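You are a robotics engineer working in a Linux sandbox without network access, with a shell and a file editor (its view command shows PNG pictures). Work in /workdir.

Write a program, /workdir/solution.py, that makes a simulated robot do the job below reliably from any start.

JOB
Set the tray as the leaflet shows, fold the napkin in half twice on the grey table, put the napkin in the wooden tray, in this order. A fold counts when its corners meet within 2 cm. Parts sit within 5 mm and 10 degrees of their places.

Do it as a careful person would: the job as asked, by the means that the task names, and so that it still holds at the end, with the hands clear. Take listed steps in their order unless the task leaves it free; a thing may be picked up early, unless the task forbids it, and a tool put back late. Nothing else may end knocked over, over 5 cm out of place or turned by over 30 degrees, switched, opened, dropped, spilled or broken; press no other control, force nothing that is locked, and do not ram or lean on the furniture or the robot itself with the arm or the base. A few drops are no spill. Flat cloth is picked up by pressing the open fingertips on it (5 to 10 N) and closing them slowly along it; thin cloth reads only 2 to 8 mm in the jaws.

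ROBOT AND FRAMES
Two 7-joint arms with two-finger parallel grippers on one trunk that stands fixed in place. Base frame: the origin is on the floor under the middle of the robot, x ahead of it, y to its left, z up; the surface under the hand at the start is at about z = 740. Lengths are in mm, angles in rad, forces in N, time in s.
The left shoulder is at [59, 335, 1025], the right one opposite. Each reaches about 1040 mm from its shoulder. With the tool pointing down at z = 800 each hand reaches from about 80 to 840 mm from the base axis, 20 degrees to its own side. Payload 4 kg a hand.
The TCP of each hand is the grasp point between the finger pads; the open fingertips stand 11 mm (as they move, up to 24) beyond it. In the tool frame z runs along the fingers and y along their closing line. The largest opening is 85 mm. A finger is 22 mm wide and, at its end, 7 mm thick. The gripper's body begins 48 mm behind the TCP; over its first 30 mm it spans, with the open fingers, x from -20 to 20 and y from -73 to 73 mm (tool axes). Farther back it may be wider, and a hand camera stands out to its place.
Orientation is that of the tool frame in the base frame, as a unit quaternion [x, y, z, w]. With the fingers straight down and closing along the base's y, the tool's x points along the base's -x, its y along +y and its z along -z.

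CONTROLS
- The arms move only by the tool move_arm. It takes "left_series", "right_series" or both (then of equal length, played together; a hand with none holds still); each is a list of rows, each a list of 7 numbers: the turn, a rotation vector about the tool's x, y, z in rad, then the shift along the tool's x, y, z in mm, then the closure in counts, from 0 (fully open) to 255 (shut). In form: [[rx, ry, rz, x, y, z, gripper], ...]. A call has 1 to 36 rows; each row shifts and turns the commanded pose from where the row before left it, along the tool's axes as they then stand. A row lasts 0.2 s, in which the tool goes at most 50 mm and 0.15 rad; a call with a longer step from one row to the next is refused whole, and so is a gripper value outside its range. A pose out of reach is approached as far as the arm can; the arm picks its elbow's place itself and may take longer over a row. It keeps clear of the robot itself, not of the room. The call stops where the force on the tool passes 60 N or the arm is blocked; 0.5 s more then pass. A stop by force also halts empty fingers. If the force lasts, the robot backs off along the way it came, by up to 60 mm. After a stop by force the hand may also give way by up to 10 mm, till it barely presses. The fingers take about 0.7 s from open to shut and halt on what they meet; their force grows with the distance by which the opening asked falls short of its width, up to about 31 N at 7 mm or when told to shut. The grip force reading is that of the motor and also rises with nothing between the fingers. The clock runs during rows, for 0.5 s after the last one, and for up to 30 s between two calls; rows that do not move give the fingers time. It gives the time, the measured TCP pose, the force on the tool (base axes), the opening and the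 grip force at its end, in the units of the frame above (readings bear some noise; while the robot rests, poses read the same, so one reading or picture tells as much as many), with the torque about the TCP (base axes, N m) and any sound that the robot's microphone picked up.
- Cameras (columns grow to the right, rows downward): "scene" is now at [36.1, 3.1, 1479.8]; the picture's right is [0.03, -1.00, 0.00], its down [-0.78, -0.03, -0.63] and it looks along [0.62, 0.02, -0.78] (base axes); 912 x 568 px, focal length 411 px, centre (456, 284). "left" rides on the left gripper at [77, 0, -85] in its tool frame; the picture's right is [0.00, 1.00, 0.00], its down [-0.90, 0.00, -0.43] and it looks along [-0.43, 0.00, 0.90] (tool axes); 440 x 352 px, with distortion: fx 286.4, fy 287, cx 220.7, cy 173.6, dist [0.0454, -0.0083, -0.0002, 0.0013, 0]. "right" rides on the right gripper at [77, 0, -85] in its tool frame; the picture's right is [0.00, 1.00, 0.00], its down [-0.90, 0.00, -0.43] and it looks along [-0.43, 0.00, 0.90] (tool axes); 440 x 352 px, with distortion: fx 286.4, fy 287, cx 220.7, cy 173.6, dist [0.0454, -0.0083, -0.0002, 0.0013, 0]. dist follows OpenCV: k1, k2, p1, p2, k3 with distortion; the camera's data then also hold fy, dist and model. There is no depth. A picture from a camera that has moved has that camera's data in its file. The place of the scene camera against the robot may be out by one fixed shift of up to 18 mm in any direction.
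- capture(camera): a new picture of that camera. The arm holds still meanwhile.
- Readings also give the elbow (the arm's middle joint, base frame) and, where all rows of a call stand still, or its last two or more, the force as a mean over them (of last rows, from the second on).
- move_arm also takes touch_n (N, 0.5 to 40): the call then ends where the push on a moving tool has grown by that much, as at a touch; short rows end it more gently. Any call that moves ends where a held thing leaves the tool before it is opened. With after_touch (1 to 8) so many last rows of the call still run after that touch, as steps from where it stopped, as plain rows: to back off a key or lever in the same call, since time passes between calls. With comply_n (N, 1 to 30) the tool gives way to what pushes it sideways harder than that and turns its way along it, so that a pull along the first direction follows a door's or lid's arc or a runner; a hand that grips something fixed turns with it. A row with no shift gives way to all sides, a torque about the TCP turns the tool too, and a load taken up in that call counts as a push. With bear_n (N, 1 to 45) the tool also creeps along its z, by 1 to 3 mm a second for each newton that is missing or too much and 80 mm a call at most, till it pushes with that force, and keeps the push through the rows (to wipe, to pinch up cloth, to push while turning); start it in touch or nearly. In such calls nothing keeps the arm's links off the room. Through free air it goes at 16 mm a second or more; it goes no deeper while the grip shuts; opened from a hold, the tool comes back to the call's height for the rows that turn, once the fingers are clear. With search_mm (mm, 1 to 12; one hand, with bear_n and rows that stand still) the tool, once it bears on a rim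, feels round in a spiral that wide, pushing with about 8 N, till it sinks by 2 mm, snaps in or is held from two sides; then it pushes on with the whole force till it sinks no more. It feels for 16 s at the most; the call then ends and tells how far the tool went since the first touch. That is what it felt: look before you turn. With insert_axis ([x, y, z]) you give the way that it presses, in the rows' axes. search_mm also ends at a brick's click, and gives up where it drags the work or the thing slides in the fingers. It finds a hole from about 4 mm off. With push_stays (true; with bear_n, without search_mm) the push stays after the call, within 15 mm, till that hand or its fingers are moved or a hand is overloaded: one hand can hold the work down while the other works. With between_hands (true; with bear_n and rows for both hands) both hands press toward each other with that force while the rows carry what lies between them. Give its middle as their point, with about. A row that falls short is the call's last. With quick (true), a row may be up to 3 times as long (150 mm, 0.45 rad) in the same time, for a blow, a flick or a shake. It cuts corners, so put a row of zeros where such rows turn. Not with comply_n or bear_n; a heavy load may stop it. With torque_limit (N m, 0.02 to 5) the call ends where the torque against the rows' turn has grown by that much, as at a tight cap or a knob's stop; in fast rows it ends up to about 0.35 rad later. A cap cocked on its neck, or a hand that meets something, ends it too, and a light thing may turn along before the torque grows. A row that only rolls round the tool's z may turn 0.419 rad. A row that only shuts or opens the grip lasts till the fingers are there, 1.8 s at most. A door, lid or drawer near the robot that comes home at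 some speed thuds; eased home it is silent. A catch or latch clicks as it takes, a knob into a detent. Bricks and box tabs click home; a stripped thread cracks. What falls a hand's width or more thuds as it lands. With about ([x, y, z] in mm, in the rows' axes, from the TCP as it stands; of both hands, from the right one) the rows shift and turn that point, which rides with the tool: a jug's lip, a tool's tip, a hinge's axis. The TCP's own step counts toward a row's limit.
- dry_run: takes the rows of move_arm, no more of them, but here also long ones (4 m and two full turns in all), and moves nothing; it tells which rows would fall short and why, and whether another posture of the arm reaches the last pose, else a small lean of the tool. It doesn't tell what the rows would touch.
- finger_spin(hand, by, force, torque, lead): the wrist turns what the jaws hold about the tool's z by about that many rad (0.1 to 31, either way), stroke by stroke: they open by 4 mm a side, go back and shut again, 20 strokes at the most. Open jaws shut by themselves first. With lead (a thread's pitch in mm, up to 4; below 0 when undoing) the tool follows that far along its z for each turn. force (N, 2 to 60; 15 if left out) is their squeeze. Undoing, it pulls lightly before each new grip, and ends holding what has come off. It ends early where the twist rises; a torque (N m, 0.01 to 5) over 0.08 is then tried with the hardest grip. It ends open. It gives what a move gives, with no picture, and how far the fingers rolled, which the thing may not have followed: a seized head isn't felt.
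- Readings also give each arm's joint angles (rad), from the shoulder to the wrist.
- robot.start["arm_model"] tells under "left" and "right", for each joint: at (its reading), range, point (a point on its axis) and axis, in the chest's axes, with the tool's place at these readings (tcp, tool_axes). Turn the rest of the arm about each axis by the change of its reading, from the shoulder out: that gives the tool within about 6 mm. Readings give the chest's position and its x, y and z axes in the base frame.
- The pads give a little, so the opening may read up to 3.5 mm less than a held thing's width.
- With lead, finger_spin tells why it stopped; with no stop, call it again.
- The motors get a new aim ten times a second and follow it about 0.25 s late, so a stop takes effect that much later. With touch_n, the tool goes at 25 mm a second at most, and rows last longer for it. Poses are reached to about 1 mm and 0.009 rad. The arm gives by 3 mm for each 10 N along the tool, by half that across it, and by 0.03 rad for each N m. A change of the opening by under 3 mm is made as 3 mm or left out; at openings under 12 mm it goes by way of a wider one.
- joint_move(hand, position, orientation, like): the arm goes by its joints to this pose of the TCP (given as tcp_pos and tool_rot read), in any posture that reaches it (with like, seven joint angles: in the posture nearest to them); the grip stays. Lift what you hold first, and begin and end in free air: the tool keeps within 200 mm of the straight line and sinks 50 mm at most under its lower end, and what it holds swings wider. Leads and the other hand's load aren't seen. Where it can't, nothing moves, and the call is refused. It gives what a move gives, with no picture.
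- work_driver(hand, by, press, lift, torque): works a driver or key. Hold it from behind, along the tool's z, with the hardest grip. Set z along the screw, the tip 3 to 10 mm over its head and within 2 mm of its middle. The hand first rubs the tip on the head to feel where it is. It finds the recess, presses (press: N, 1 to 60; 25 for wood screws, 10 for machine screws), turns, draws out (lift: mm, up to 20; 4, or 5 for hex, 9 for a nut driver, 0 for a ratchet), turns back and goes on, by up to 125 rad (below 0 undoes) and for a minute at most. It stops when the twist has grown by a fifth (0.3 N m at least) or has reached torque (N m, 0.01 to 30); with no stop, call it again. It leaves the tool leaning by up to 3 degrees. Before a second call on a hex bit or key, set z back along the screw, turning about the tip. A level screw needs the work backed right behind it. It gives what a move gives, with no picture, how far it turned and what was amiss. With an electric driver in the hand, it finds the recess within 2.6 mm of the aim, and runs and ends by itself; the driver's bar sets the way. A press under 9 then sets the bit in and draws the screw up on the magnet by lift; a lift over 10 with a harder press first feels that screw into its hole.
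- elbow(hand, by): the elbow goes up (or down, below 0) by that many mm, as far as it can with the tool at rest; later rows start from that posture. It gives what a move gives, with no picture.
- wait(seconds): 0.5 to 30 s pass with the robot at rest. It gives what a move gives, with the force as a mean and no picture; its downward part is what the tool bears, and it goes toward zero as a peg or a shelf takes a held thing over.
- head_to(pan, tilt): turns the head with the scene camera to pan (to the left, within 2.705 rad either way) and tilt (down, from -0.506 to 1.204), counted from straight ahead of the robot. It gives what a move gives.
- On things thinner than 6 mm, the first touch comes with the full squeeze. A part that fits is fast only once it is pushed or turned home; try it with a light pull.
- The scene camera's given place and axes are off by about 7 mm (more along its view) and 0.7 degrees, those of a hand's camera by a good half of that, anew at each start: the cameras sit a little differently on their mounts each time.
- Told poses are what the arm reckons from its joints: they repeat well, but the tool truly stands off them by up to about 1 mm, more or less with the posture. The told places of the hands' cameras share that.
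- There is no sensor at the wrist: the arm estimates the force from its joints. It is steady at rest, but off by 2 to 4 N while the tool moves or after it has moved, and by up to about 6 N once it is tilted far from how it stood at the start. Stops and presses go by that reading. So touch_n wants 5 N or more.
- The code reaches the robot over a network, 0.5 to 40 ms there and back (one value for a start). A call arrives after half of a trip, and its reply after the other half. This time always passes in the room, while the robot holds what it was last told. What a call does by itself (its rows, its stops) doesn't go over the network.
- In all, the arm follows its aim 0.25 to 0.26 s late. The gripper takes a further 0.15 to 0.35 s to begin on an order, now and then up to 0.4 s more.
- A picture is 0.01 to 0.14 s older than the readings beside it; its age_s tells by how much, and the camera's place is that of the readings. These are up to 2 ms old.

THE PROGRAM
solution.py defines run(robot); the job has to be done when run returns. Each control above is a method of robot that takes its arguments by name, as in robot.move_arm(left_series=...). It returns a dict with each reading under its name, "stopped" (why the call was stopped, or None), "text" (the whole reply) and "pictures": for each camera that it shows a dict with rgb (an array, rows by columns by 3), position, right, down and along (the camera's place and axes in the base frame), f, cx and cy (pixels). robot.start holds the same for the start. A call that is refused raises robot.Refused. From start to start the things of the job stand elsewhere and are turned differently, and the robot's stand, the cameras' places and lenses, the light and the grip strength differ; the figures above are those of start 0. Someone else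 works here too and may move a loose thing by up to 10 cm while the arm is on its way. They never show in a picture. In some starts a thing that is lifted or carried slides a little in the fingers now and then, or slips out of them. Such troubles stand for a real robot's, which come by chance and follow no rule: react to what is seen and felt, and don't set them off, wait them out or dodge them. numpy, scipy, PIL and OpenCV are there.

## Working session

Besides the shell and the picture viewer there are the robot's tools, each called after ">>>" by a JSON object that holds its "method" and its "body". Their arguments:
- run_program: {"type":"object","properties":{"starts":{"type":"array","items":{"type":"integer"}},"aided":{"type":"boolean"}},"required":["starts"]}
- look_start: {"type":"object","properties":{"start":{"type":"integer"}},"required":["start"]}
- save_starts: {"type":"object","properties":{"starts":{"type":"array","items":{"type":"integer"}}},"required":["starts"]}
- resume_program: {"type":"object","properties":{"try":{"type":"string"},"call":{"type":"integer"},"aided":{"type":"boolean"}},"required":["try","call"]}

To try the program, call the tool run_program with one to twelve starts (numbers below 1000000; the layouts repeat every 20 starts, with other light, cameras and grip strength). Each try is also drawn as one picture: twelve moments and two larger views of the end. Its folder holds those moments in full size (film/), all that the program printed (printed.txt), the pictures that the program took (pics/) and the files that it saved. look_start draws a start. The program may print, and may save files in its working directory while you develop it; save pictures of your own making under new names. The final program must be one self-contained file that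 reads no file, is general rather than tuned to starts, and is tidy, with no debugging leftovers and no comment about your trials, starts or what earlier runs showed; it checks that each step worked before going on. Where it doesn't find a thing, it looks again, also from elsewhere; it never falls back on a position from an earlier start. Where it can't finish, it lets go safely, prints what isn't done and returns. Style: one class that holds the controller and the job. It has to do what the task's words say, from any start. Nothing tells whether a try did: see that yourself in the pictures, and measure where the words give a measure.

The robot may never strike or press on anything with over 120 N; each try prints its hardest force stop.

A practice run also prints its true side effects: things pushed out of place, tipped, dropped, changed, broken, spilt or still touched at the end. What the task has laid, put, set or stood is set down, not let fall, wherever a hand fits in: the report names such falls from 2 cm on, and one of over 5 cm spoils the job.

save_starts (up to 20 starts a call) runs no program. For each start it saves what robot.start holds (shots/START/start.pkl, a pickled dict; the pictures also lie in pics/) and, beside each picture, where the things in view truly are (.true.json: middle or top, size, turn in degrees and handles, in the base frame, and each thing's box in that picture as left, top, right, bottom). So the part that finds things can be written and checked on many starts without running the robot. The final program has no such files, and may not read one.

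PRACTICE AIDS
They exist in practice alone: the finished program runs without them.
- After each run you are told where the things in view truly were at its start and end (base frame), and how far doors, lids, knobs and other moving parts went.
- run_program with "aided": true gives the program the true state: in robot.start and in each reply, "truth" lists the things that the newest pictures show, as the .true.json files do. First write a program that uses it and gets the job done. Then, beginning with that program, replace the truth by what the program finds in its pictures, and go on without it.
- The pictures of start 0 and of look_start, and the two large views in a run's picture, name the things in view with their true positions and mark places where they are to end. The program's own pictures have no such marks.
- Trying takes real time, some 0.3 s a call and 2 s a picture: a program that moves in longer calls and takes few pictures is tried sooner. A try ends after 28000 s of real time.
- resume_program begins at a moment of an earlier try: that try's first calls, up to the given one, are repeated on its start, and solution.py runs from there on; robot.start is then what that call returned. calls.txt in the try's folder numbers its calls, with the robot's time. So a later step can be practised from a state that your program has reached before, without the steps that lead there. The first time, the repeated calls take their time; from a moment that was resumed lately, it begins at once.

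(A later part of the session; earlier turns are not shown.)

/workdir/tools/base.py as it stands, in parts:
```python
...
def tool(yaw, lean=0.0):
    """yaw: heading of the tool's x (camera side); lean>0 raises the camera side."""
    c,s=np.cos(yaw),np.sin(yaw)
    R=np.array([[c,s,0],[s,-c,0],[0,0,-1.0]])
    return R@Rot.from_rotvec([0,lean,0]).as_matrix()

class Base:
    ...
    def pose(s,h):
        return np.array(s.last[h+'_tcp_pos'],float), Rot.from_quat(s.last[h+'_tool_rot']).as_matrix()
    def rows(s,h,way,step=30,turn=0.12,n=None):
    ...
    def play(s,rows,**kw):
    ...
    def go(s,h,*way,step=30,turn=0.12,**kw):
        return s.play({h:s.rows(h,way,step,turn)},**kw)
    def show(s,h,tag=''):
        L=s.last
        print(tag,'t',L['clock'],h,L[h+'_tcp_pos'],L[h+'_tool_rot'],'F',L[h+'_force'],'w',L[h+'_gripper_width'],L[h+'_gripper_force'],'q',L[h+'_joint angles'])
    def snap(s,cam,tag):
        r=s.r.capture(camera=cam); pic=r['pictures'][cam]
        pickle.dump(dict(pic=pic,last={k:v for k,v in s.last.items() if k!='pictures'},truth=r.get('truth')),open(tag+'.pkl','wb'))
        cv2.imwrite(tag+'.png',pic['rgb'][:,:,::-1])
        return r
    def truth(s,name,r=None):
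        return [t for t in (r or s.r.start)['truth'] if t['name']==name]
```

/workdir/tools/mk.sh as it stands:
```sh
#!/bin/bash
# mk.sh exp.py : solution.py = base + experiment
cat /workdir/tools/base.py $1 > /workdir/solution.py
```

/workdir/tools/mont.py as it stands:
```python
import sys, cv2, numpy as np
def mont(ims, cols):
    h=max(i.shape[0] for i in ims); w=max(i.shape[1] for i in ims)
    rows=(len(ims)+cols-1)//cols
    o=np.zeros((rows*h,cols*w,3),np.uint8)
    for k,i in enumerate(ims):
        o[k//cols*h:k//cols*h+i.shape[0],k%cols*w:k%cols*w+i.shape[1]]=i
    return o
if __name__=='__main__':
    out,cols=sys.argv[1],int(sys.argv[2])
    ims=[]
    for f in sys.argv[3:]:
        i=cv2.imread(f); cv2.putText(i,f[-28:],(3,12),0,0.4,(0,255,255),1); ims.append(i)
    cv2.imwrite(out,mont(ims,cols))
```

>>> {"method": "run_program", "body": {"starts": [0], "aided": true}}

```text
start 0: the program ran to its end; ended at 34 s after 25 calls; force stops 0; side effects: none; picture: runs/002_start0/film.png
truly, at the start (base frame, mm): breakfast tray middle [717.0, -252.0, 751.0], turned 100.0 degrees; egg cup middle [463.0, -140.0, 758.0], turned 90.0 degrees; boiled egg middle [499.0, 12.0, 772.0], turned 90.0 degrees; egg cup middle [531.0, -153.0, 758.0], turned 90.0 degrees; boiled egg middle [499.0, -62.0, 772.0], turned 90.0 degrees; egg spoon middle [493.0, -227.0, 748.0], turned -84.0 degrees; egg spoon middle [472.0, -289.0, 748.0], turned 102.0 degrees; salt pot middle [469.0, -373.0, 768.0], turned -24.0 degrees; pepper pot middle [415.0, -359.0, 768.0], turned 13.0 degrees; mustard pot middle [536.0, -370.0, 757.0], turned -4.0 degrees; mustard lid middle [480.0, 159.0, 754.0], turned 70.0 degrees; napkin middle [710.0, 268.0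, 740.0], its own corners [[528.0, 395.0, 741.0], [582.0, 97.0, 741.0], [882.0, 146.0, 741.0], [827.0, 444.0, 741.0]], 100% lying open; grey table top [747.0, 34.0, 740.0], turned 90.0 degrees; wooden tray top [731.0, -330.0, 748.0], turned 100.0 degrees; pulp holder middle [499.0, -25.0, 749.0], turned 90.0 degrees
truly, at the end (base frame, mm): breakfast tray middle [717.0, -252.0, 751.0], turned 100.0 degrees; egg cup middle [463.0, -140.0, 758.0], turned 90.0 degrees; boiled egg middle [499.0, 12.0, 772.0], turned 90.0 degrees; egg cup middle [531.0, -153.0, 758.0], turned 90.0 degrees; boiled egg middle [499.0, -62.0, 772.0], turned 90.0 degrees; egg spoon middle [493.0, -227.0, 748.0], turned -84.0 degrees; egg spoon middle [472.0, -289.0, 748.0], turned 102.0 degrees; salt pot middle [469.0, -373.0, 768.0], turned -24.0 degrees; pepper pot middle [415.0, -359.0, 768.0], turned 13.0 degrees; mustard pot middle [536.0, -370.0, 757.0], turned -4.0 degrees; mustard lid middle [480.0, 159.0, 754.0], turned 70.0 degrees; napkin middle [710.0, 268.0, 740.0], its own corners [[528.0, 395.0, 741.0], [582.0, 97.0, 741.0], [882.0, 146.0, 741.0], [827.0, 444.0, 741.0]], 100% lying open; grey table top [747.0, 34.0, 740.0], turned 90.0 degrees; wooden tray top [731.0, -330.0, 748.0], turned 100.0 degrees; pulp holder middle [499.0, -25.0, 749.0], turned 90.0 degrees; orange t-shirt middle [669.0, -749.0, 742.0], its own corners (two of the hem, then the upper outer ends) [[437.0, -916.0, 742.0], [437.0, -583.0, 742.0], [783.0, -497.0, 743.0], [783.0, -1002.0, 743.0]], the middle of its top edge [871.0, -749.0, 742.0], 100% lying open
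pos: [519.9, -199.8, 1000.0]
right_tool_rot: [-0.003, 1.0, 0.0, -0.001]
right_force: [-1.3, 0.7, 0.5]
right_wrist_torque: [-0.32, -0.22, 0.01]
right_gripper_width: 85.2
right_gripper_force: 0.0
right_joint angles: [-0.298, 0.641, -1.019, 1.417, 0.545, 1.384, 2.417]
right_elbow: [294.0, -411.0, 1365.1]
right joints allow a turn about the tool's z of: [6.109, -1.047]
chest position: [0.1, -0.1, 1024.8]
chest axes: [[1.0, 0.0, 0.0], [0.0, 1.0, 0.0], [0.0, 0.0, 1.0]]
head pan, tilt: [0.033, 0.895]
[[-6.21609968e-01  1.22464680e-16  7.83326910e-01]
 [ 7.61252658e-17  1.00000000e+00 -9.59298793e-17]
 [-7.83326910e-01  0.00000000e+00 -6.21609968e-01]]
 t 3.7 right [759.8, -160.0, 951.1] [0.001, 0.901, -0.002, 0.434] F [0.0, -1.2, 3.7] w 85.2 0.0 q [0.087, 0.709, -0.429, 1.646, 1.778, 0.513, 1.295]
0.7396364212036133 ['stopped', 'text', 'taken', 'truth', 'pictures']
 t 5.0 right [800.7, -80.4, 929.2] [-0.002, 0.899, 0.0, 0.438] F [-1.1, -1.7, 2.5] w 85.2 0.0 q [0.236, 0.867, -0.422, 1.396, 1.646, 0.599, 1.431]
 t 6.8 right [799.4, -229.0, 899.4] [-0.001, 0.901, 0.003, 0.434] F [0.9, 1.1, 3.9] w 85.2 0.1 q [-0.044, 0.824, -0.394, 1.613, 2.075, 0.401, 1.117]
 t 10.4 right [600.7, -230.1, 950.1] [0.002, 1.0, 0.001, 0.0] F [0.7, 2.3, 2.2] w 85.2 0.1 q [-0.269, 0.834, -0.962, 1.234, 0.665, 1.391, 2.501]
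 t 16.7 right [650.7, -180.0, 899.7] [0.976, 0.003, 0.218, -0.001] F [-0.3, 0.4, 2.4] w 85.2 0.1 q [0.307, 0.593, -0.005, 1.642, 0.274, 0.501, -0.518]
 t 18.6 right [689.3, -169.6, 830.8] [0.976, 0.004, 0.218, -0.001] F [-1.7, 1.0, 3.1] w 85.2 0.0 q [0.321, 0.771, 0.023, 1.553, 0.281, 0.41, -0.536]
 t 22.1 right [450.4, -351.3, 849.4] [0.976, 0.008, 0.219, -0.002] F [0.1, 1.0, 2.3] w 85.2 0.1 q [-0.145, 0.346, -0.061, 2.412, 0.436, -0.061, -0.332]
 t 24.2 right [449.7, -250.4, 830.6] [0.976, 0.005, 0.218, 0.001] F [-1.3, 0.4, 1.5] w 85.2 0.0 q [0.541, 0.426, 0.318, 2.412, 0.127, -0.105, -0.396]
 t 26.2 right [460.9, -100.0, 849.7] [0.976, 0.004, 0.218, 0.002] F [0.4, 0.2, 2.1] w 85.2 0.0 q [1.114, 0.513, 0.553, 2.14, 0.026, 0.202, -0.681]
 t 28.6 right [499.9, -350.1, 858.3] [1.0, 0.008, 0.001, -0.004] F [0.1, 2.6, 0.6] w 85.2 0.1 q [0.037, 0.534, 0.133, 1.812, -0.105, 0.803, 0.168]
 t 30.8 left [449.8, 159.2, 789.7] [-0.003, 0.989, 0.0, 0.148] F [0.3, -0.9, -0.8] w 85.2 0.1 q [0.445, 0.579, -0.094, 2.185, 1.037, 0.232, 1.62]
 t 33.6 left [450.0, 159.2, 789.6] [-0.002, 0.989, 0.001, 0.148] F [0.1, -0.1, 0.8] w 0.0 22.3 q [0.447, 0.579, -0.093, 2.185, 1.038, 0.23, 1.62]
```

```bash
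cd /workdir; ls runs runs/002_start0 runs/002_start0/*/; head -12 runs/002_start0/printed.txt | cut -c1-600; head -30 runs/002_start0/calls.txt | cut -c1-200; cd runs/002_start0; python3 - <<'E'
import sys; sys.path.insert(0,'/workdir/tools')
from mont import mont
import cv2
up=lambda n,f=2: cv2.resize(cv2.imread(n+'.png'),None,fx=f,fy=f,interpolation=cv2.INTER_CUBIC)
cv2.imwrite('/workdir/view/a.png',mont([cv2.rotate(up(n),cv2.ROTATE_180) for n in ['leaf2','leaf3']],2))
cv2.imwrite('/workdir/view/b.png',mont([up(n,1.5) for n in ['tray1','tray2','pots1','spoons1','cups1','pots2','lid1','lid2']],3))
E
```

```text
runs:
002_start0

runs/002_start0:
calls.txt
cups1.pkl
cups1.png
film
film.png
leaf1.pkl
leaf1.png
leaf2.pkl
leaf2.png
leaf3.pkl
leaf3.png
lid1.pkl
lid1.png
lid2.pkl
lid2.png
pics
pots1.pkl
pots1.png
pots2.pkl
pots2.png
printed.txt
sc.pkl
sc.png
solution.py
spoons1.pkl
spoons1.png
tray1.pkl
tray1.png
tray2.pkl
tray2.png

runs/002_start0/film/:
00_0s.png
01_5s.png
02_5s.png
03_10s.png
04_17s.png
05_22s.png
06_22s.png
07_29s.png
08_34s.png
09_34s.png
10_34s.png
11_34s.png

runs/002_start0/pics/:
000_left.json
000_left.png
000_right.json
000_right.png
000_scene.json
000_scene.png
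003_right.json
003_right.png
006_right.json
006_right.png
008_right.json
008_right.png
013_right.json
013_right.png
015_right.json
015_right.png
018_right.json
018_right.png
020_right.json
020_right.png
022_right.json
022_right.png
025_right.json
025_right.png
027_left.json
027_left.png
030_left.json
030_left.png
031_scene.json
031_scene.png
/workdir/runs/002_start0 True
<class 'list'> [{'name': 'breakfast tray', 'centre': [717.0, -252.0, 751.0], 'size': [380.0, 230.0, 22.0], 'yaw': 100.0, 'tilt': 0, 'foot_top_z': [740.0, 762.0]}, {'name': 'egg cup', 'centre': [463.0, -140.0, 758.0], 'size': [48.0, 48.0, 36.0], 'yaw': 90.0, 'tilt': 0, 'foot_top_z': [740.0, 776.0]}, {'name': 'boile
0.9020702838897705 ['stopped', 'text', 'clock', 'left_tcp_pos', 'left_tool_rot', 'left_force', 'left_wrist_torque', 'left_gripper_width', 'left_gripper_force', 'left_joint angles', 'left_elbow', 'right_tcp_pos', 'right_tool_rot', 'right_force', 'right_wrist_torque', 'right_gripper_width', 'right_gripper_force', 'right_joint angles', 'right_elbow', "right joints allow a turn about the tool's z of", 'chest position', 'chest axes', 'head pan, tilt', 'truth', 'pictures'] []
clock: 1.0
left_tcp_pos: [501.2, 208.1, 1001.7]
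left_tool_rot: [0.0, 1.0, 0.0, 0.0]
left_force: [0.4, 0.5, 0.4]
left_wrist_torque: [-0.11, 0.06, -0.02]
left_gripper_width: 85.2
left_gripper_force: 0.0
left_joint angles: [-0.185, 0.485, -0.703, 1.494, 0.319, 1.281, 2.588]
left_elbow: [248.0, 371.9, 1398.9]
1 1.0 s move_arm
2 3.7 s move_arm
3 3.7 s capture
4 5.0 s move_arm
5 5.0 s capture
6 6.8 s move_arm
7 6.8 s capture
8 10.4 s move_arm
9 16.7 s move_arm
10 16.7 s capture
11 18.6 s move_arm
12 18.6 s capture
13 22.1 s move_arm
14 22.1 s capture
15 24.2 s move_arm
16 24.3 s capture
17 26.2 s move_arm
18 26.2 s capture
19 28.6 s move_arm
20 28.6 s capture
21 30.8 s move_arm
22 30.9 s capture
23 33.6 s move_arm
24 33.6 s capture
25 33.7 s capture
```

View /workdir/view/a.png

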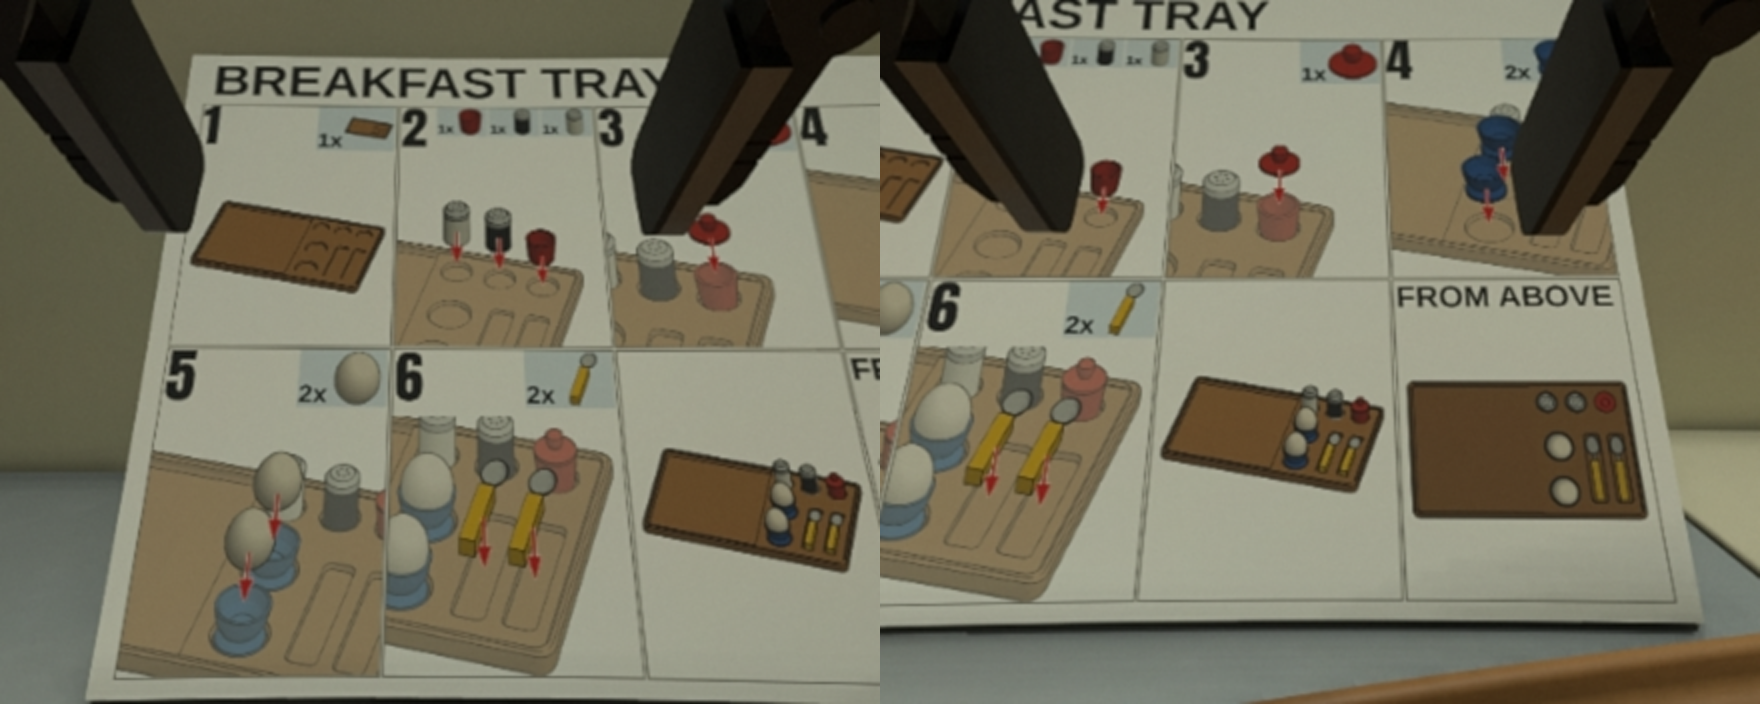

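View /workdir/view/b.png

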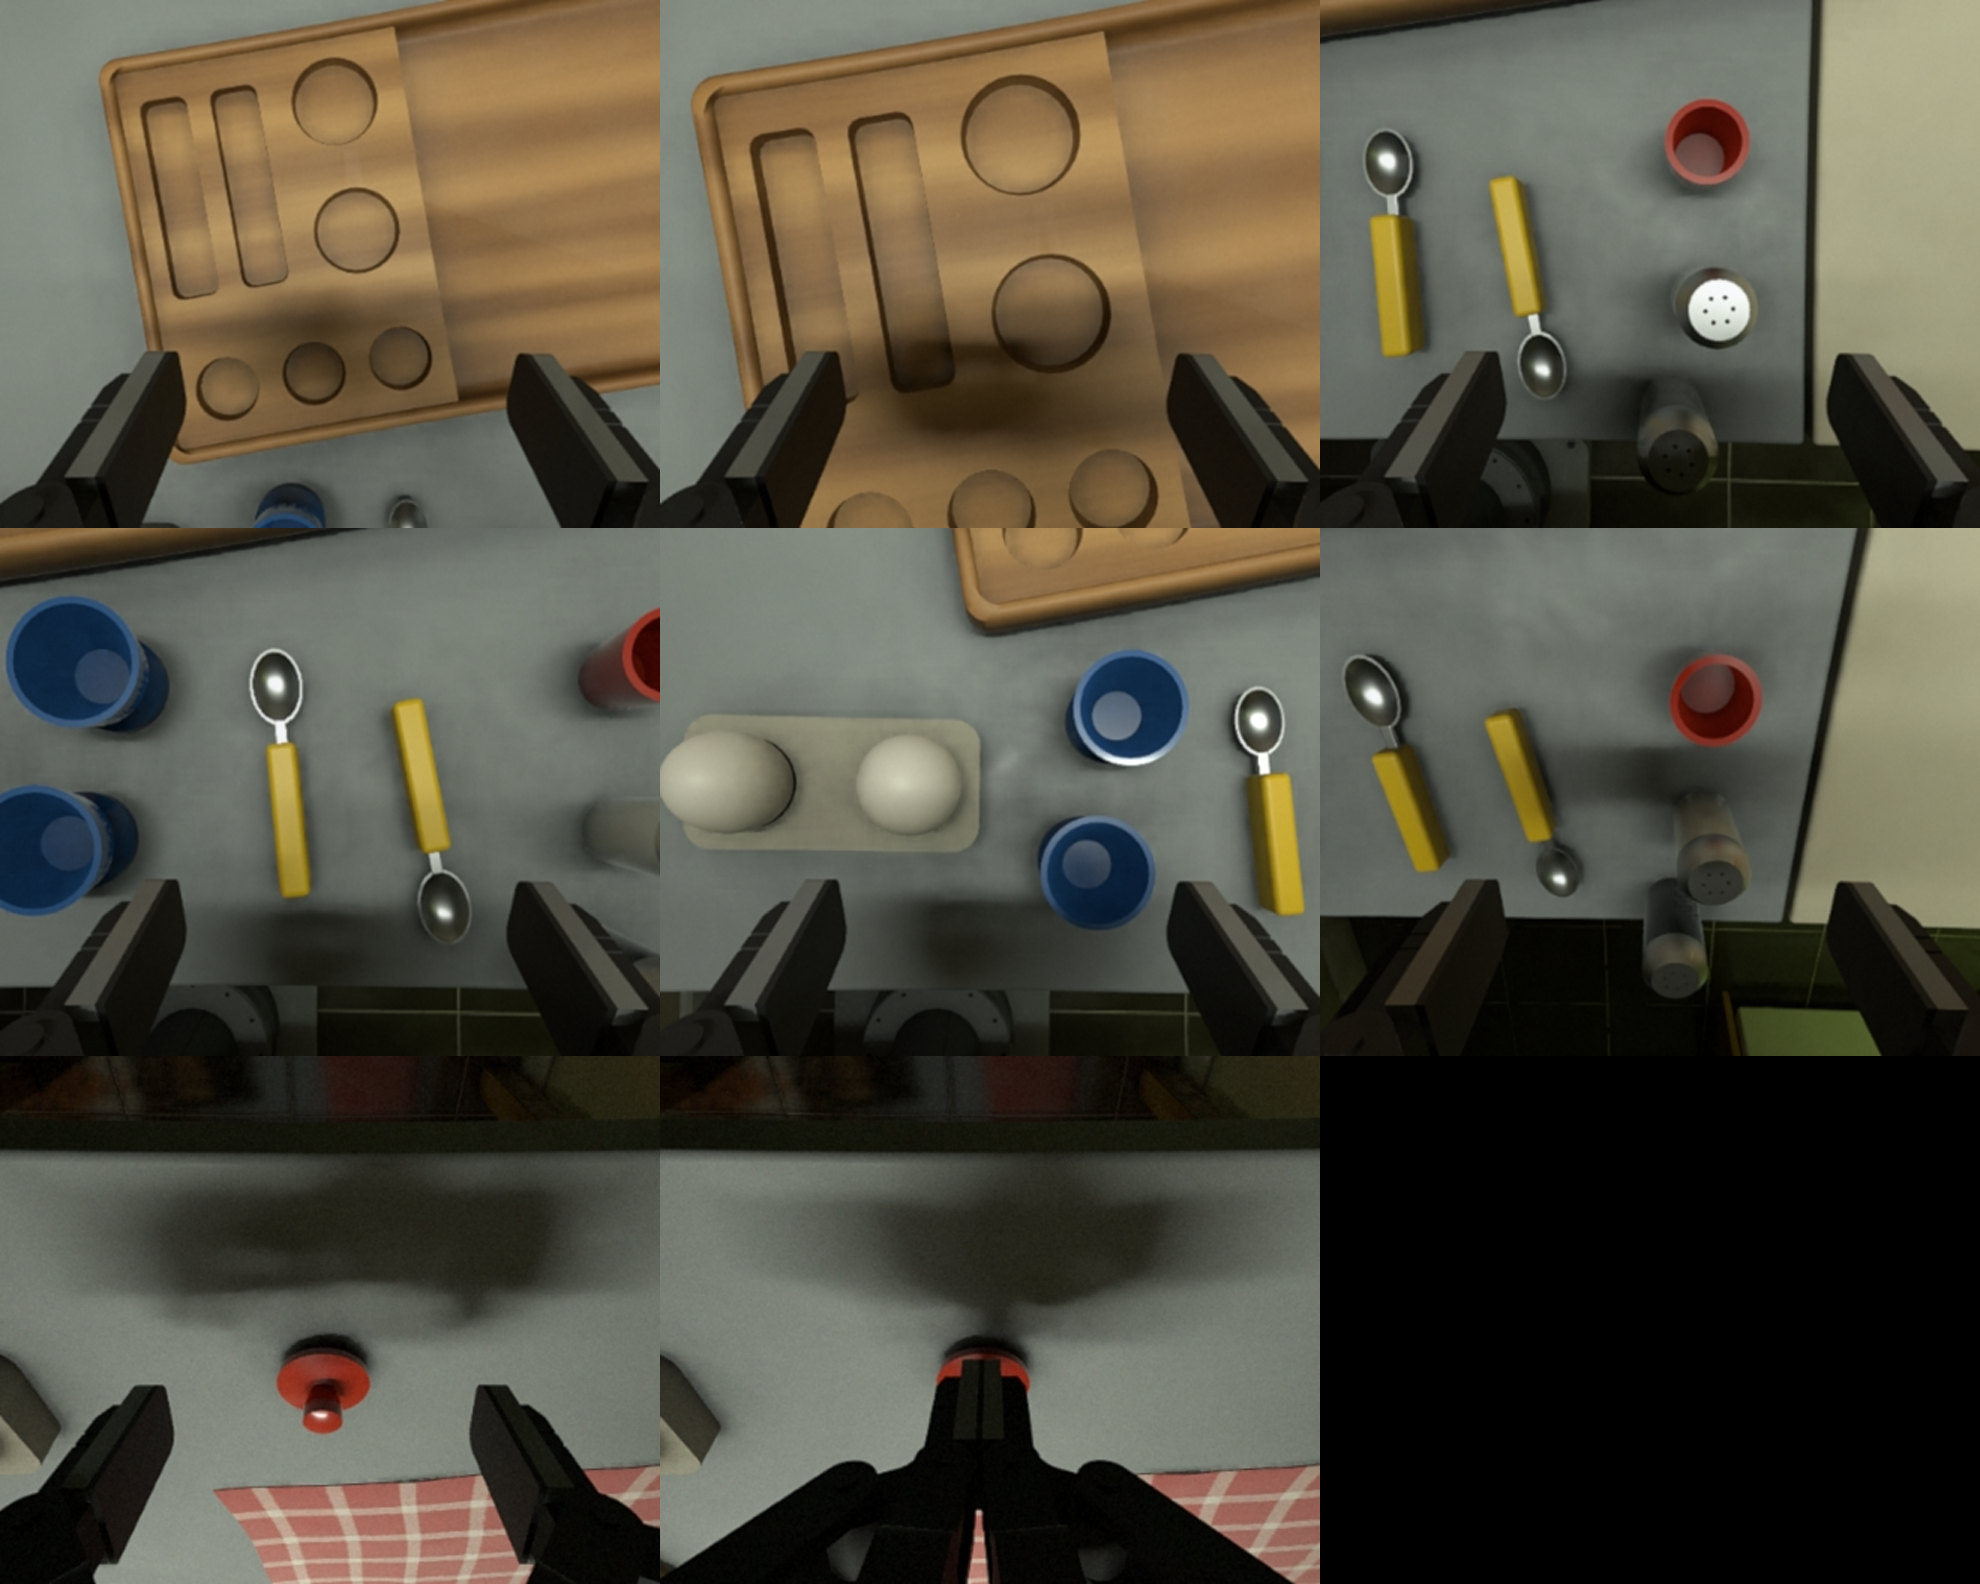

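```bash
cd /workdir; cat >> tools/base.py <<'E'

def unit(v): v=np.array(v,float); return v/np.linalg.norm(v)
def cnt(w): return float(np.clip(228*(1-w/85),0,255))
def nap(b,tag):
    r=b.snap('scene',tag); n=[t for t in r['truth'] if t['name']=='napkin']
    if n: print(tag,{k:v for k,v in n[0].items() if k not in('name','box')}); return n[0]
E
cat > exp/e2.py <<'E'

def run(robot):
    b=Base(robot); h='left'
    C=np.array(b.truth('napkin')[0]['own_corners'])
    b.go('right',([400,-350,1000],None))
    for g in [20,50,80,110,140,170,200,215,225,235,255,0]:
        b.go('right',(None,None,g,1),(None,None,g,2)); print(g,b.last['right_gripper_width'],b.last['right_gripper_force'])
    a=(C[0]+C[3])/2; e=(C[1]+C[2])/2; u=unit(e-a); yaw=np.arctan2(u[1],u[0])
    R=tool(yaw)   # closing along the edge
    p=a+u*14
    t=time.time()
    b.go(h,([p[0],p[1],800],R,cnt(40))); b.show(h); b.snap(h,'h0')
    b.go(h,([p[0],p[1],772],R)); b.show(h)
    b.go(h,([p[0],p[1],755],R),step=2,touch_n=5); b.show(h,'touch'); print(b.last['text'][:200])
    b.go(h,(None,None,None,4),bear_n=7); b.show(h,'bear'); b.snap(h,'h1')
    b.go(h,(None,None,255,12),(None,None,255,2),bear_n=7); b.show(h,'shut'); b.snap(h,'h2'); nap(b,'s0')
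    print('time',time.time()-t)
    L=np.linalg.norm(e-a)-28
    for k,(f,z) in enumerate([(0.05,40),(0.25,100),(0.5,120),(0.75,85),(0.95,30),(1,8)]):
        q=p+u*L*f
        b.go(h,([q[0],q[1],765+z],R),step=15); b.show(h); nap(b,f's{k+1}')
    print('time',time.time()-t)
    b.go(h,(None,None,cnt(40),4),([q[0],q[1],850],R)); nap(b,'s7')
    b.go(h,([450,250,950],tool(0,0.44))); nap(b,'s8'); b.snap(h,'h3')
    print('time',time.time()-t)
E
tools/mk.sh exp/e2.py
```

```text
(no output)
```

>>> {"method": "run_program", "body": {"starts": [4], "aided": true}}

```text
start 4: the program ran to its end; ended at 48 s after 39 calls; force stops 0; side effects: none; picture: runs/003_start4/film.png
truly, at the start (base frame, mm): breakfast tray middle [572.0, -165.0, 751.0], turned -84.0 degrees; egg cup middle [310.0, -127.0, 758.0], turned 23.0 degrees; boiled egg middle [369.0, 46.0, 772.0], turned 89.0 degrees; egg cup middle [399.0, -145.0, 758.0], turned 91.0 degrees; boiled egg middle [289.0, 62.0, 768.0], turned -154.0 degrees; egg spoon middle [369.0, -223.0, 748.0], turned -90.0 degrees; egg spoon middle [355.0, -280.0, 748.0], turned -89.0 degrees; salt pot middle [351.0, -337.0, 768.0], turned 45.0 degrees; pepper pot middle [273.0, -414.0, 768.0], turned 68.0 degrees; mustard pot middle [371.0, -397.0, 757.0], turned 17.0 degrees; mustard lid middle [305.0, 192.0, 754.0], turned 4.0 degrees; napkin middle [570.0, 256.0, 740.0], its own corners [[405.0, 405.0, 741.0], [421.0, 103.0, 741.0], [725.0, 113.0, 741.0], [709.0, 415.0, 741.0]], 100% lying open; grey table top [597.0, 34.0, 740.0], turned 90.0 degrees; wooden tray top [564.0, -86.0, 748.0], turned -84.0 degrees; pulp holder middle [368.0, 9.0, 749.0], turned 89.0 degrees; breakfast leaflet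 middle [828.0, -180.0, 873.0], turned -91.0 degrees
truly, at the end (base frame, mm): breakfast tray middle [572.0, -165.0, 751.0], turned -84.0 degrees; egg cup middle [310.0, -127.0, 758.0], turned 23.0 degrees; boiled egg middle [369.0, 46.0, 772.0], turned 89.0 degrees; egg cup middle [399.0, -145.0, 758.0], turned 91.0 degrees; boiled egg middle [289.0, 62.0, 768.0], turned -154.0 degrees; egg spoon middle [369.0, -223.0, 748.0], turned -90.0 degrees; egg spoon middle [355.0, -280.0, 748.0], turned -89.0 degrees; salt pot middle [351.0, -337.0, 768.0], turned 45.0 degrees; pepper pot middle [273.0, -414.0, 768.0], turned 68.0 degrees; mustard pot middle [371.0, -397.0, 757.0], turned 17.0 degrees; mustard lid middle [305.0, 192.0, 754.0], turned 4.0 degrees; napkin middle [579.0, 145.0, 746.0], its own corners [[530.0, 210.0, 741.0], [435.0, 85.0, 741.0], [735.0, 98.0, 741.0], [551.0, 184.0, 747.0]], 42% lying open; grey table top [597.0, 34.0, 740.0], turned 90.0 degrees; wooden tray top [564.0, -86.0, 748.0], turned -84.0 degrees; pulp holder middle [368.0, 9.0, 749.0], turned 89.0 degrees
0, 388.0, 741.0]], 'top_z': 854.0, 'own_corners': [[520.0, 388.0, 741.0], [421.0, 113.0, 741.0], [724.0, 125.0, 741.0], [582.0, 368.0, 741.0]], 'lies_open': 0.74}
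 t 36.0 left [565.3, 259.0, 885.1] [0.727, -0.686, 0.0, 0.0] F [0.3, -0.4, -1.3] w 2.2 18.0 q [0.07, 0.632, -0.11, 1.517, 0.077, 0.997, 1.314]
s3 {'centre': [569.0, 216.0, 768.0], 'corners': [[422.0, 112.0, 741.0], [724.0, 126.0, 741.0], [701.0, 261.0, 742.0], [447.0, 270.0, 764.0]], 'top_z': 874.0, 'own_corners': [[569.0, 308.0, 741.0], [422.0, 112.0, 741.0], [724.0, 126.0, 741.0], [542.0, 260.0, 741.0]], 'lies_open': 0.56}
 t 37.8 left [568.7, 190.6, 849.0] [0.725, -0.689, -0.001, 0.001] F [1.5, 1.0, -1.6] w 2.2 17.5 q [0.201, 0.716, -0.11, 1.489, 0.089, 0.944, 1.185]
s4 {'centre': [567.0, 193.0, 759.0], 'corners': [[436.0, 231.0, 745.0], [422.0, 112.0, 741.0], [723.0, 126.0, 741.0], [697.0, 260.0, 747.0]], 'top_z': 838.0, 'own_corners': [[538.0, 276.0, 741.0], [422.0, 112.0, 741.0], [723.0, 126.0, 741.0], [540.0, 247.0, 741.0]], 'lies_open': 0.48}
 t 39.6 left [571.1, 135.6, 795.3] [0.725, -0.689, 0.001, -0.003] F [1.4, -0.5, -1.0] w 2.2 17.5 q [0.323, 0.826, -0.07, 1.463, 0.075, 0.852, 1.1]
s5 {'centre': [567.0, 167.0, 748.0], 'corners': [[422.0, 106.0, 741.0], [723.0, 115.0, 741.0], [695.0, 239.0, 756.0], [439.0, 224.0, 744.0]], 'top_z': 784.0, 'own_corners': [[538.0, 250.0, 741.0], [422.0, 106.0, 741.0], [723.0, 115.0, 741.0], [541.0, 217.0, 743.0]], 'lies_open': 0.43}
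 t 40.7 left [572.1, 122.0, 773.3] [0.725, -0.688, -0.001, 0.0] F [1.3, 0.4, 0.4] w 2.2 17.4 q [0.344, 0.874, -0.072, 1.44, 0.073, 0.831, 1.079]
s6 {'centre': [568.0, 160.0, 746.0], 'corners': [[439.0, 218.0, 745.0], [424.0, 100.0, 741.0], [724.0, 113.0, 741.0], [696.0, 232.0, 742.0]], 'top_z': 771.0, 'own_corners': [[533.0, 237.0, 743.0], [424.0, 100.0, 741.0], [724.0, 113.0, 741.0], [539.0, 208.0, 745.0]], 'lies_open': 0.42}
time 63.71924924850464
s7 {'centre': [579.0, 145.0, 746.0], 'corners': [[449.0, 200.0, 751.0], [435.0, 85.0, 741.0], [735.0, 98.0, 741.0], [704.0, 229.0, 750.0]], 'top_z': 768.0, 'own_corners': [[530.0, 210.0, 741.0], [435.0, 85.0, 741.0], [735.0, 98.0, 741.0], [551.0, 184.0, 747.0]], 'lies_open': 0.42}
s8 {'centre': [579.0, 145.0, 746.0], 'corners': [[449.0, 200.0, 751.0], [435.0, 85.0, 741.0], [735.0, 98.0, 741.0], [704.0, 229.0, 750.0]], 'top_z': 768.0, 'own_corners': [[530.0, 210.0, 741.0], [435.0, 85.0, 741.0], [735.0, 98.0, 741.0], [551.0, 184.0, 747.0]], 'lies_open': 0.42}
time 82.19638156890869
```

```bash
cd /workdir; head -24 runs/003_start4/printed.txt | cut -c1-170; cd runs/003_start4; python3 - <<'E'
import sys; sys.path.insert(0,'/workdir/tools')
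from mont import mont
import cv2
ims=[cv2.resize(cv2.imread(f's{i}.png')[150:370,190:465],(440,352),interpolation=cv2.INTER_CUBIC) for i in range(9)]
ims+=[cv2.imread(f'h{i}.png') for i in (1,2,3)]
cv2.imwrite('/workdir/view/a.png',mont(ims,4))
E
```

```text
20 78.5 0.0
50 68.4 0.0
80 58.0 0.1
110 47.9 0.0
140 38.2 0.0
170 28.1 0.0
200 18.0 0.1
215 13.3 0.1
225 10.1 0.1
235 6.8 0.1
255 0.0 23.6
0 85.3 0.1
 t 22.9 left [558.4, 396.1, 800.0] [0.726, -0.688, 0.001, 0.003] F [1.0, 1.6, 0.1] w 45.4 0.1 q [-0.188, 0.745, -0.084, 1.627, 0.073, 0.773, 1.593]
 t 23.7 left [558.4, 395.7, 772.3] [0.725, -0.688, -0.002, -0.002] F [1.2, -0.6, -0.3] w 45.4 0.0 q [-0.176, 0.794, -0.073, 1.644, 0.087, 0.709, 1.578]
  stopped: stopped in row 8 (left hand): the force on the tool changed by as much as was asked; the commanded pose now lies on the row's line, as far along as the tool go
touch t 25.8 left [557.8, 395.4, 762.4] [0.725, -0.688, -0.002, -0.002] F [1.1, 0.0, 1.2] w 45.4 0.2 q [-0.176, 0.81, -0.073, 1.649, 0.091, 0.684, 1.574]
clock: 25.8
left_tcp_pos: [557.8, 395.4, 762.4]
left_tool_rot: [0.725, -0.688, -0.002, -0.002]
left_force: [1.1, 0.0, 1.2]
left_wrist_torque: [-0.06, 0.23, 0.0]
left_gripper_width: 45.4
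left_gripper_f
bear t 27.1 left [557.9, 395.4, 762.2] [0.725, -0.688, -0.001, -0.002] F [0.9, -0.3, 7.0] w 45.4 0.9 q [-0.176, 0.81, -0.073, 1.651, 0.091, 0.681, 1.574]
```

View /workdir/view/a.png

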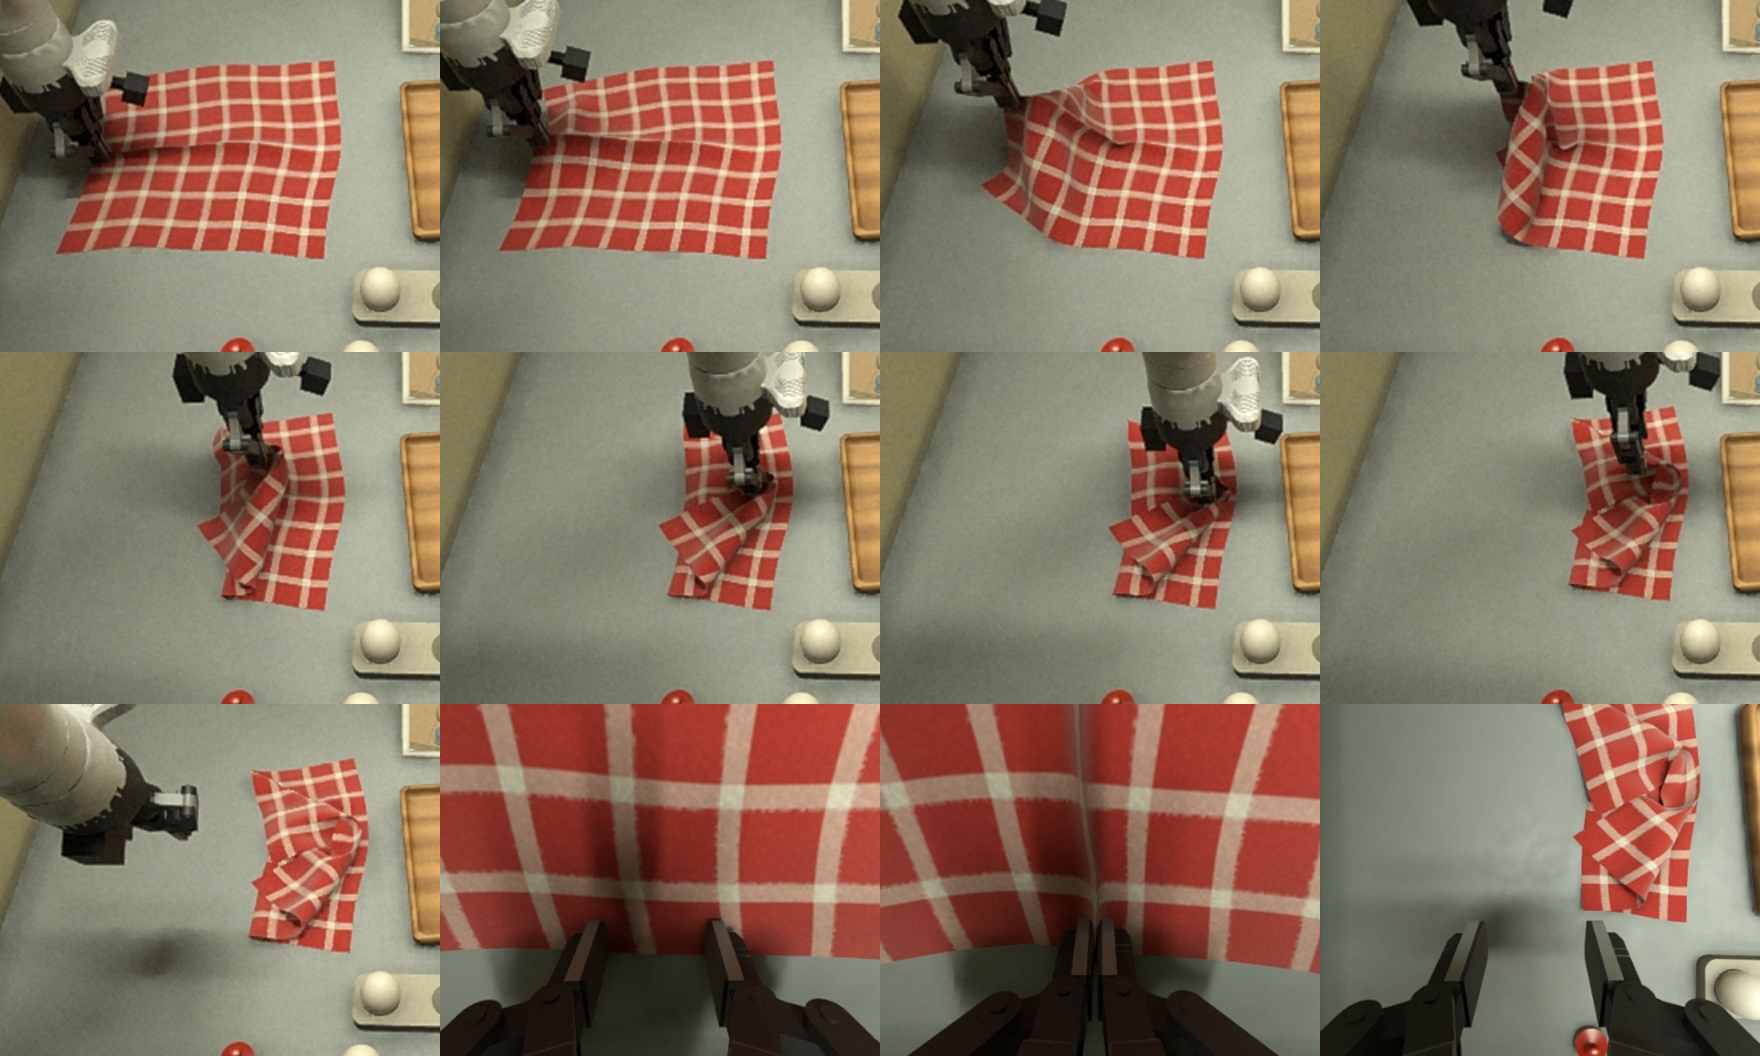

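View /workdir/runs/003_start4/film.png

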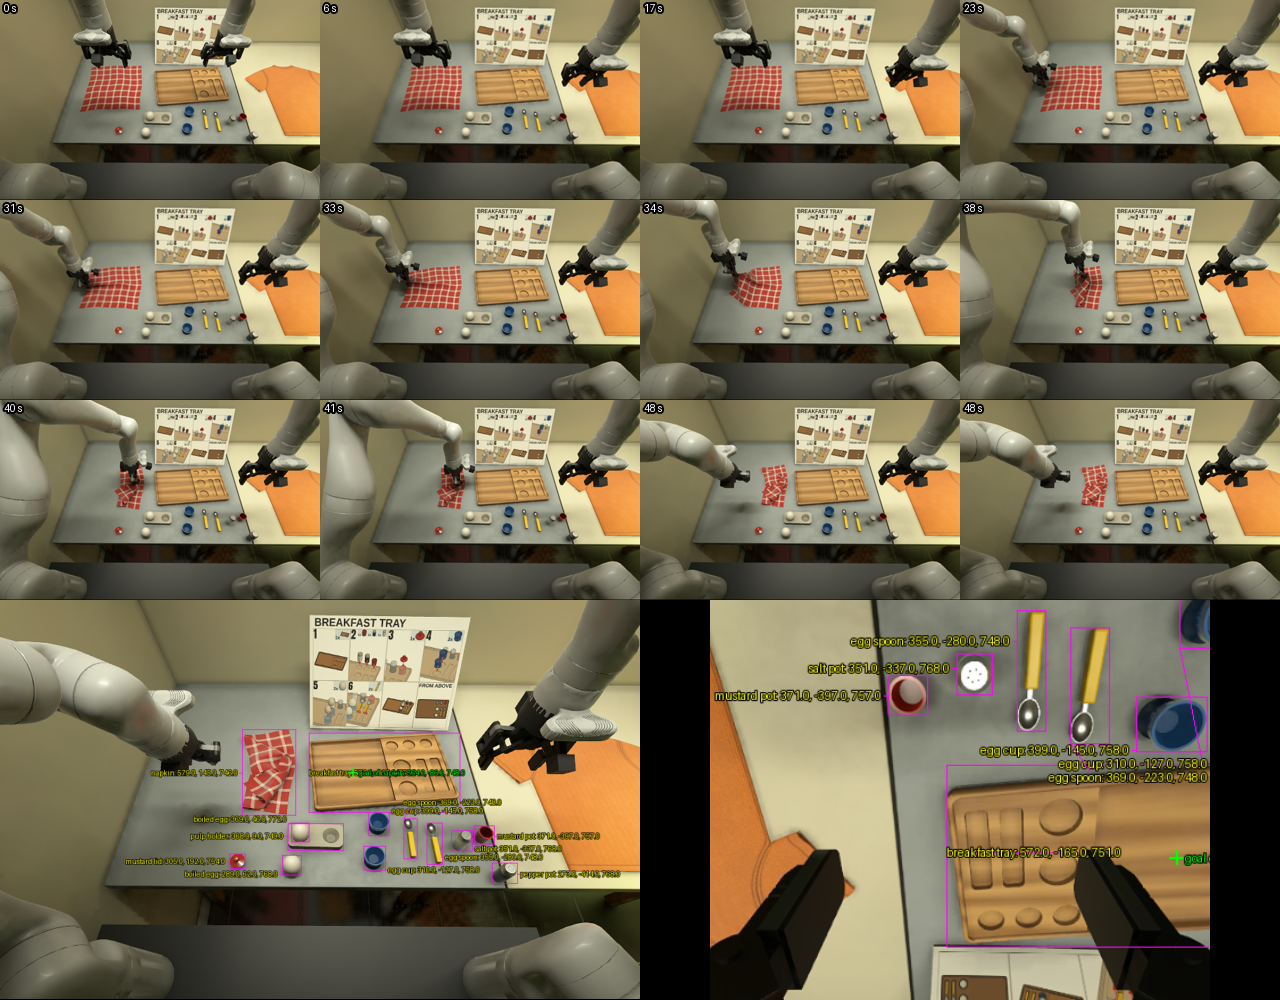

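```bash
cd /workdir; python3 - <<'E'
s=open('tools/base.py').read()
s=s.replace("def cnt(w): return float(np.clip(228*(1-w/85),0,255))","def cnt(w): return float(np.clip(3*(85-w),0,255))\ndef tip(w): return 11+np.sqrt(56.8**2-(37-(85-w)/2)**2)-43\nSTART=int(os.getcwd().split('start')[-1].split('_')[0]) if 'start' in os.getcwd() else 0\nVAR=START//20\nZ=np.array([0,0,1.0])")
s=s.replace("if n: print(tag,{k:v for k,v in n[0].items() if k not in('name','box')}); return n[0]","""if n:
        C=np.array(n[0]['own_corners']); print(tag,C.astype(int).tolist(),'top',n[0]['top_z'],'open',n[0]['lies_open'],'d01 %.0f d32 %.0f d03 %.0f d12 %.0f d02 %.0f d13 %.0f'%tuple(np.linalg.norm(C[i]-C[j]) for i,j in((0,1),(3,2),(0,3),(1,2),(0,2),(1,3)))); return C""")
s=s.replace("    def show(s,h,tag=''):","""    def both(s,WL,WR,step=20,turn=0.1,**kw):
        way={'left':[],'right':[]}; cur={h:s.pose(h) for h in way}
        for a,b in zip(WL,WR):
            k=1; ws={}
            for h,w in(('left',a),('right',b)):
                p,R=cur[h]; p1=p if w[0] is None else np.array(w[0],float); R1=R if w[1] is None else w[1]
                k=max(k,int(np.ceil(max(np.linalg.norm(p1-p)/step,Rot.from_matrix(R.T@R1).magnitude()/turn))),w[3] if len(w)>3 else 1)
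                cur[h]=(p1,R1); ws[h]=(p1,R1,w[2] if len(w)>2 else None)
            for h in way: way[h].append((*ws[h],k))
        return s.play({h:s.rows(h,way[h]) for h in way},**kw)
    def show2(s,tag=''):
        L=s.last
        print(tag,'t',L['clock'],*[f"{h[0]} {L[h+'_tcp_pos']} F{L[h+'_force']} w{L[h+'_gripper_width']}" for h in('left','right')])
    def show(s,h,tag=''):""")
s+='''
def lean_to(R,d,a):
    """tilt R so that the wrist moves toward horizontal direction d by angle a"""
    return Rot.from_rotvec(unit(np.cross(Z,[d[0],d[1],0]))*a).as_matrix()@R
def head(v): return np.arctan2(v[1],v[0])
'''
open('tools/base.py','w').write(s)
E
cat > exp/e3.py <<'E'

def run(robot):
    b=Base(robot); t0=time.time()
    C=np.array(b.truth('napkin')[0]['own_corners']); C[:,2]=740
    # hold edge 1(right hand)-2(left hand), go to 0 and 3
    u=unit(C[0]+C[3]-C[1]-C[2]); v=unit(C[2]+C[3]-C[0]-C[1])
    w,a,bb,ang=[(30,5,10,0),(20,14,10,0),(30,8,8,np.pi/4),(24,8,16,np.pi/2),(24,0,8,0)][VAR%5]
    G={'right':C[1]+u*a+v*bb,'left':C[2]+u*a-v*bb}
    R={'right':tool(head(-v)-ang*-1 if False else head(-v)-ang),'left':tool(head(v)+ang)}
    z=tip(w)
    b.both([([600,208,950],tool(np.pi/2)),(G['left']+Z*90,R['left'],cnt(w)),(G['left']+Z*(z+5),None)],[([450,0,950],None),(G['right']+Z*90,R['right'],cnt(w)),(G['right']+Z*(z+5),None)],step=30,turn=0.13); b.show2()
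    b.both([(None,None,None,6)],[(None,None,None,6)],bear_n=7); b.show2('bear')
    b.both([(None,None,255,8),(None,None,255,2)],[(None,None,255,8),(None,None,255,2)],bear_n=7); b.show2('shut'); b.snap('left','h0'); nap(b,'s0')
    hs=('left','right')
    def mv(pts,**kw):
        return b.both(*[[(G[h]+u*s+Z*(24+z),Rh[h] if Rh else None) for s,z,Rh in pts] for h in hs],**kw)
    mv([(0,15,None),(-20,60,None),(-20,130,None)],step=15); b.show2('pull'); C1=nap(b,'s1'); b.snap('left','h1')
    L=((C1[0]+C1[3])/2-(C[1]+C[2])/2)@u; print('L',L)
    end=L-10
    Rl={'left':R['left'],'right':lean_to(R['right'],-v,0.3)}
    Rl['right']=lean_to(R['right'],[-0.5,-1],0.2)
    mv([(end-140,132,Rl)],step=15); nap(b,'s2')
    mv([(end-15,22,Rl),(end,8,Rl)],step=15); b.show2('end'); nap(b,'s3'); b.snap('left','h2')
    b.both([(None,None,cnt(25),4)],[(None,None,cnt(25),4)]); nap(b,'s4'); b.snap('left','h3')
    mv([(end,60,None)],step=15)
    b.both([([550,330,900],tool(0,0.44),0)],[([400,-100,950],None)],step=35,turn=0.13); nap(b,'s5'); b.snap('left','h4')
    print('time',time.time()-t0)
E
tools/mk.sh exp/e3.py
cat > tools/sheet.py <<'E'
import sys,glob,os; sys.path.insert(0,'/workdir/tools')
from mont import mont
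import cv2
# sheet.py cols scale "x0,y0,x1,y1" "names" runs...
cols=int(sys.argv[1]); sc=float(sys.argv[2]); x0,y0,x1,y1=map(int,sys.argv[3].split(',')); ims=[]
for r in sys.argv[5:]:
    d=glob.glob('/workdir/runs/%03d_*'%int(r))[0]
    for n in sys.argv[4].split():
        for f in sorted(glob.glob(f'{d}/{n}.png')) or [None]:
            if f is None: ims.append(ims[0]*0); continue
            i=cv2.imread(f)
            if i.shape[1]>500: i=i[y0:y1,x0:x1]
            i=cv2.resize(i,(int(440*sc),int(352*sc)),interpolation=cv2.INTER_CUBIC if sc>=1 or i.shape[1]<400 else cv2.INTER_AREA); cv2.putText(i,f'{r} {os.path.basename(f)[:-4]}',(3,14),0,0.5,(0,255,255),1); ims.append(i)
cv2.imwrite('/workdir/view/a.png',mont(ims,cols))
E
```

```text
(no output)
```

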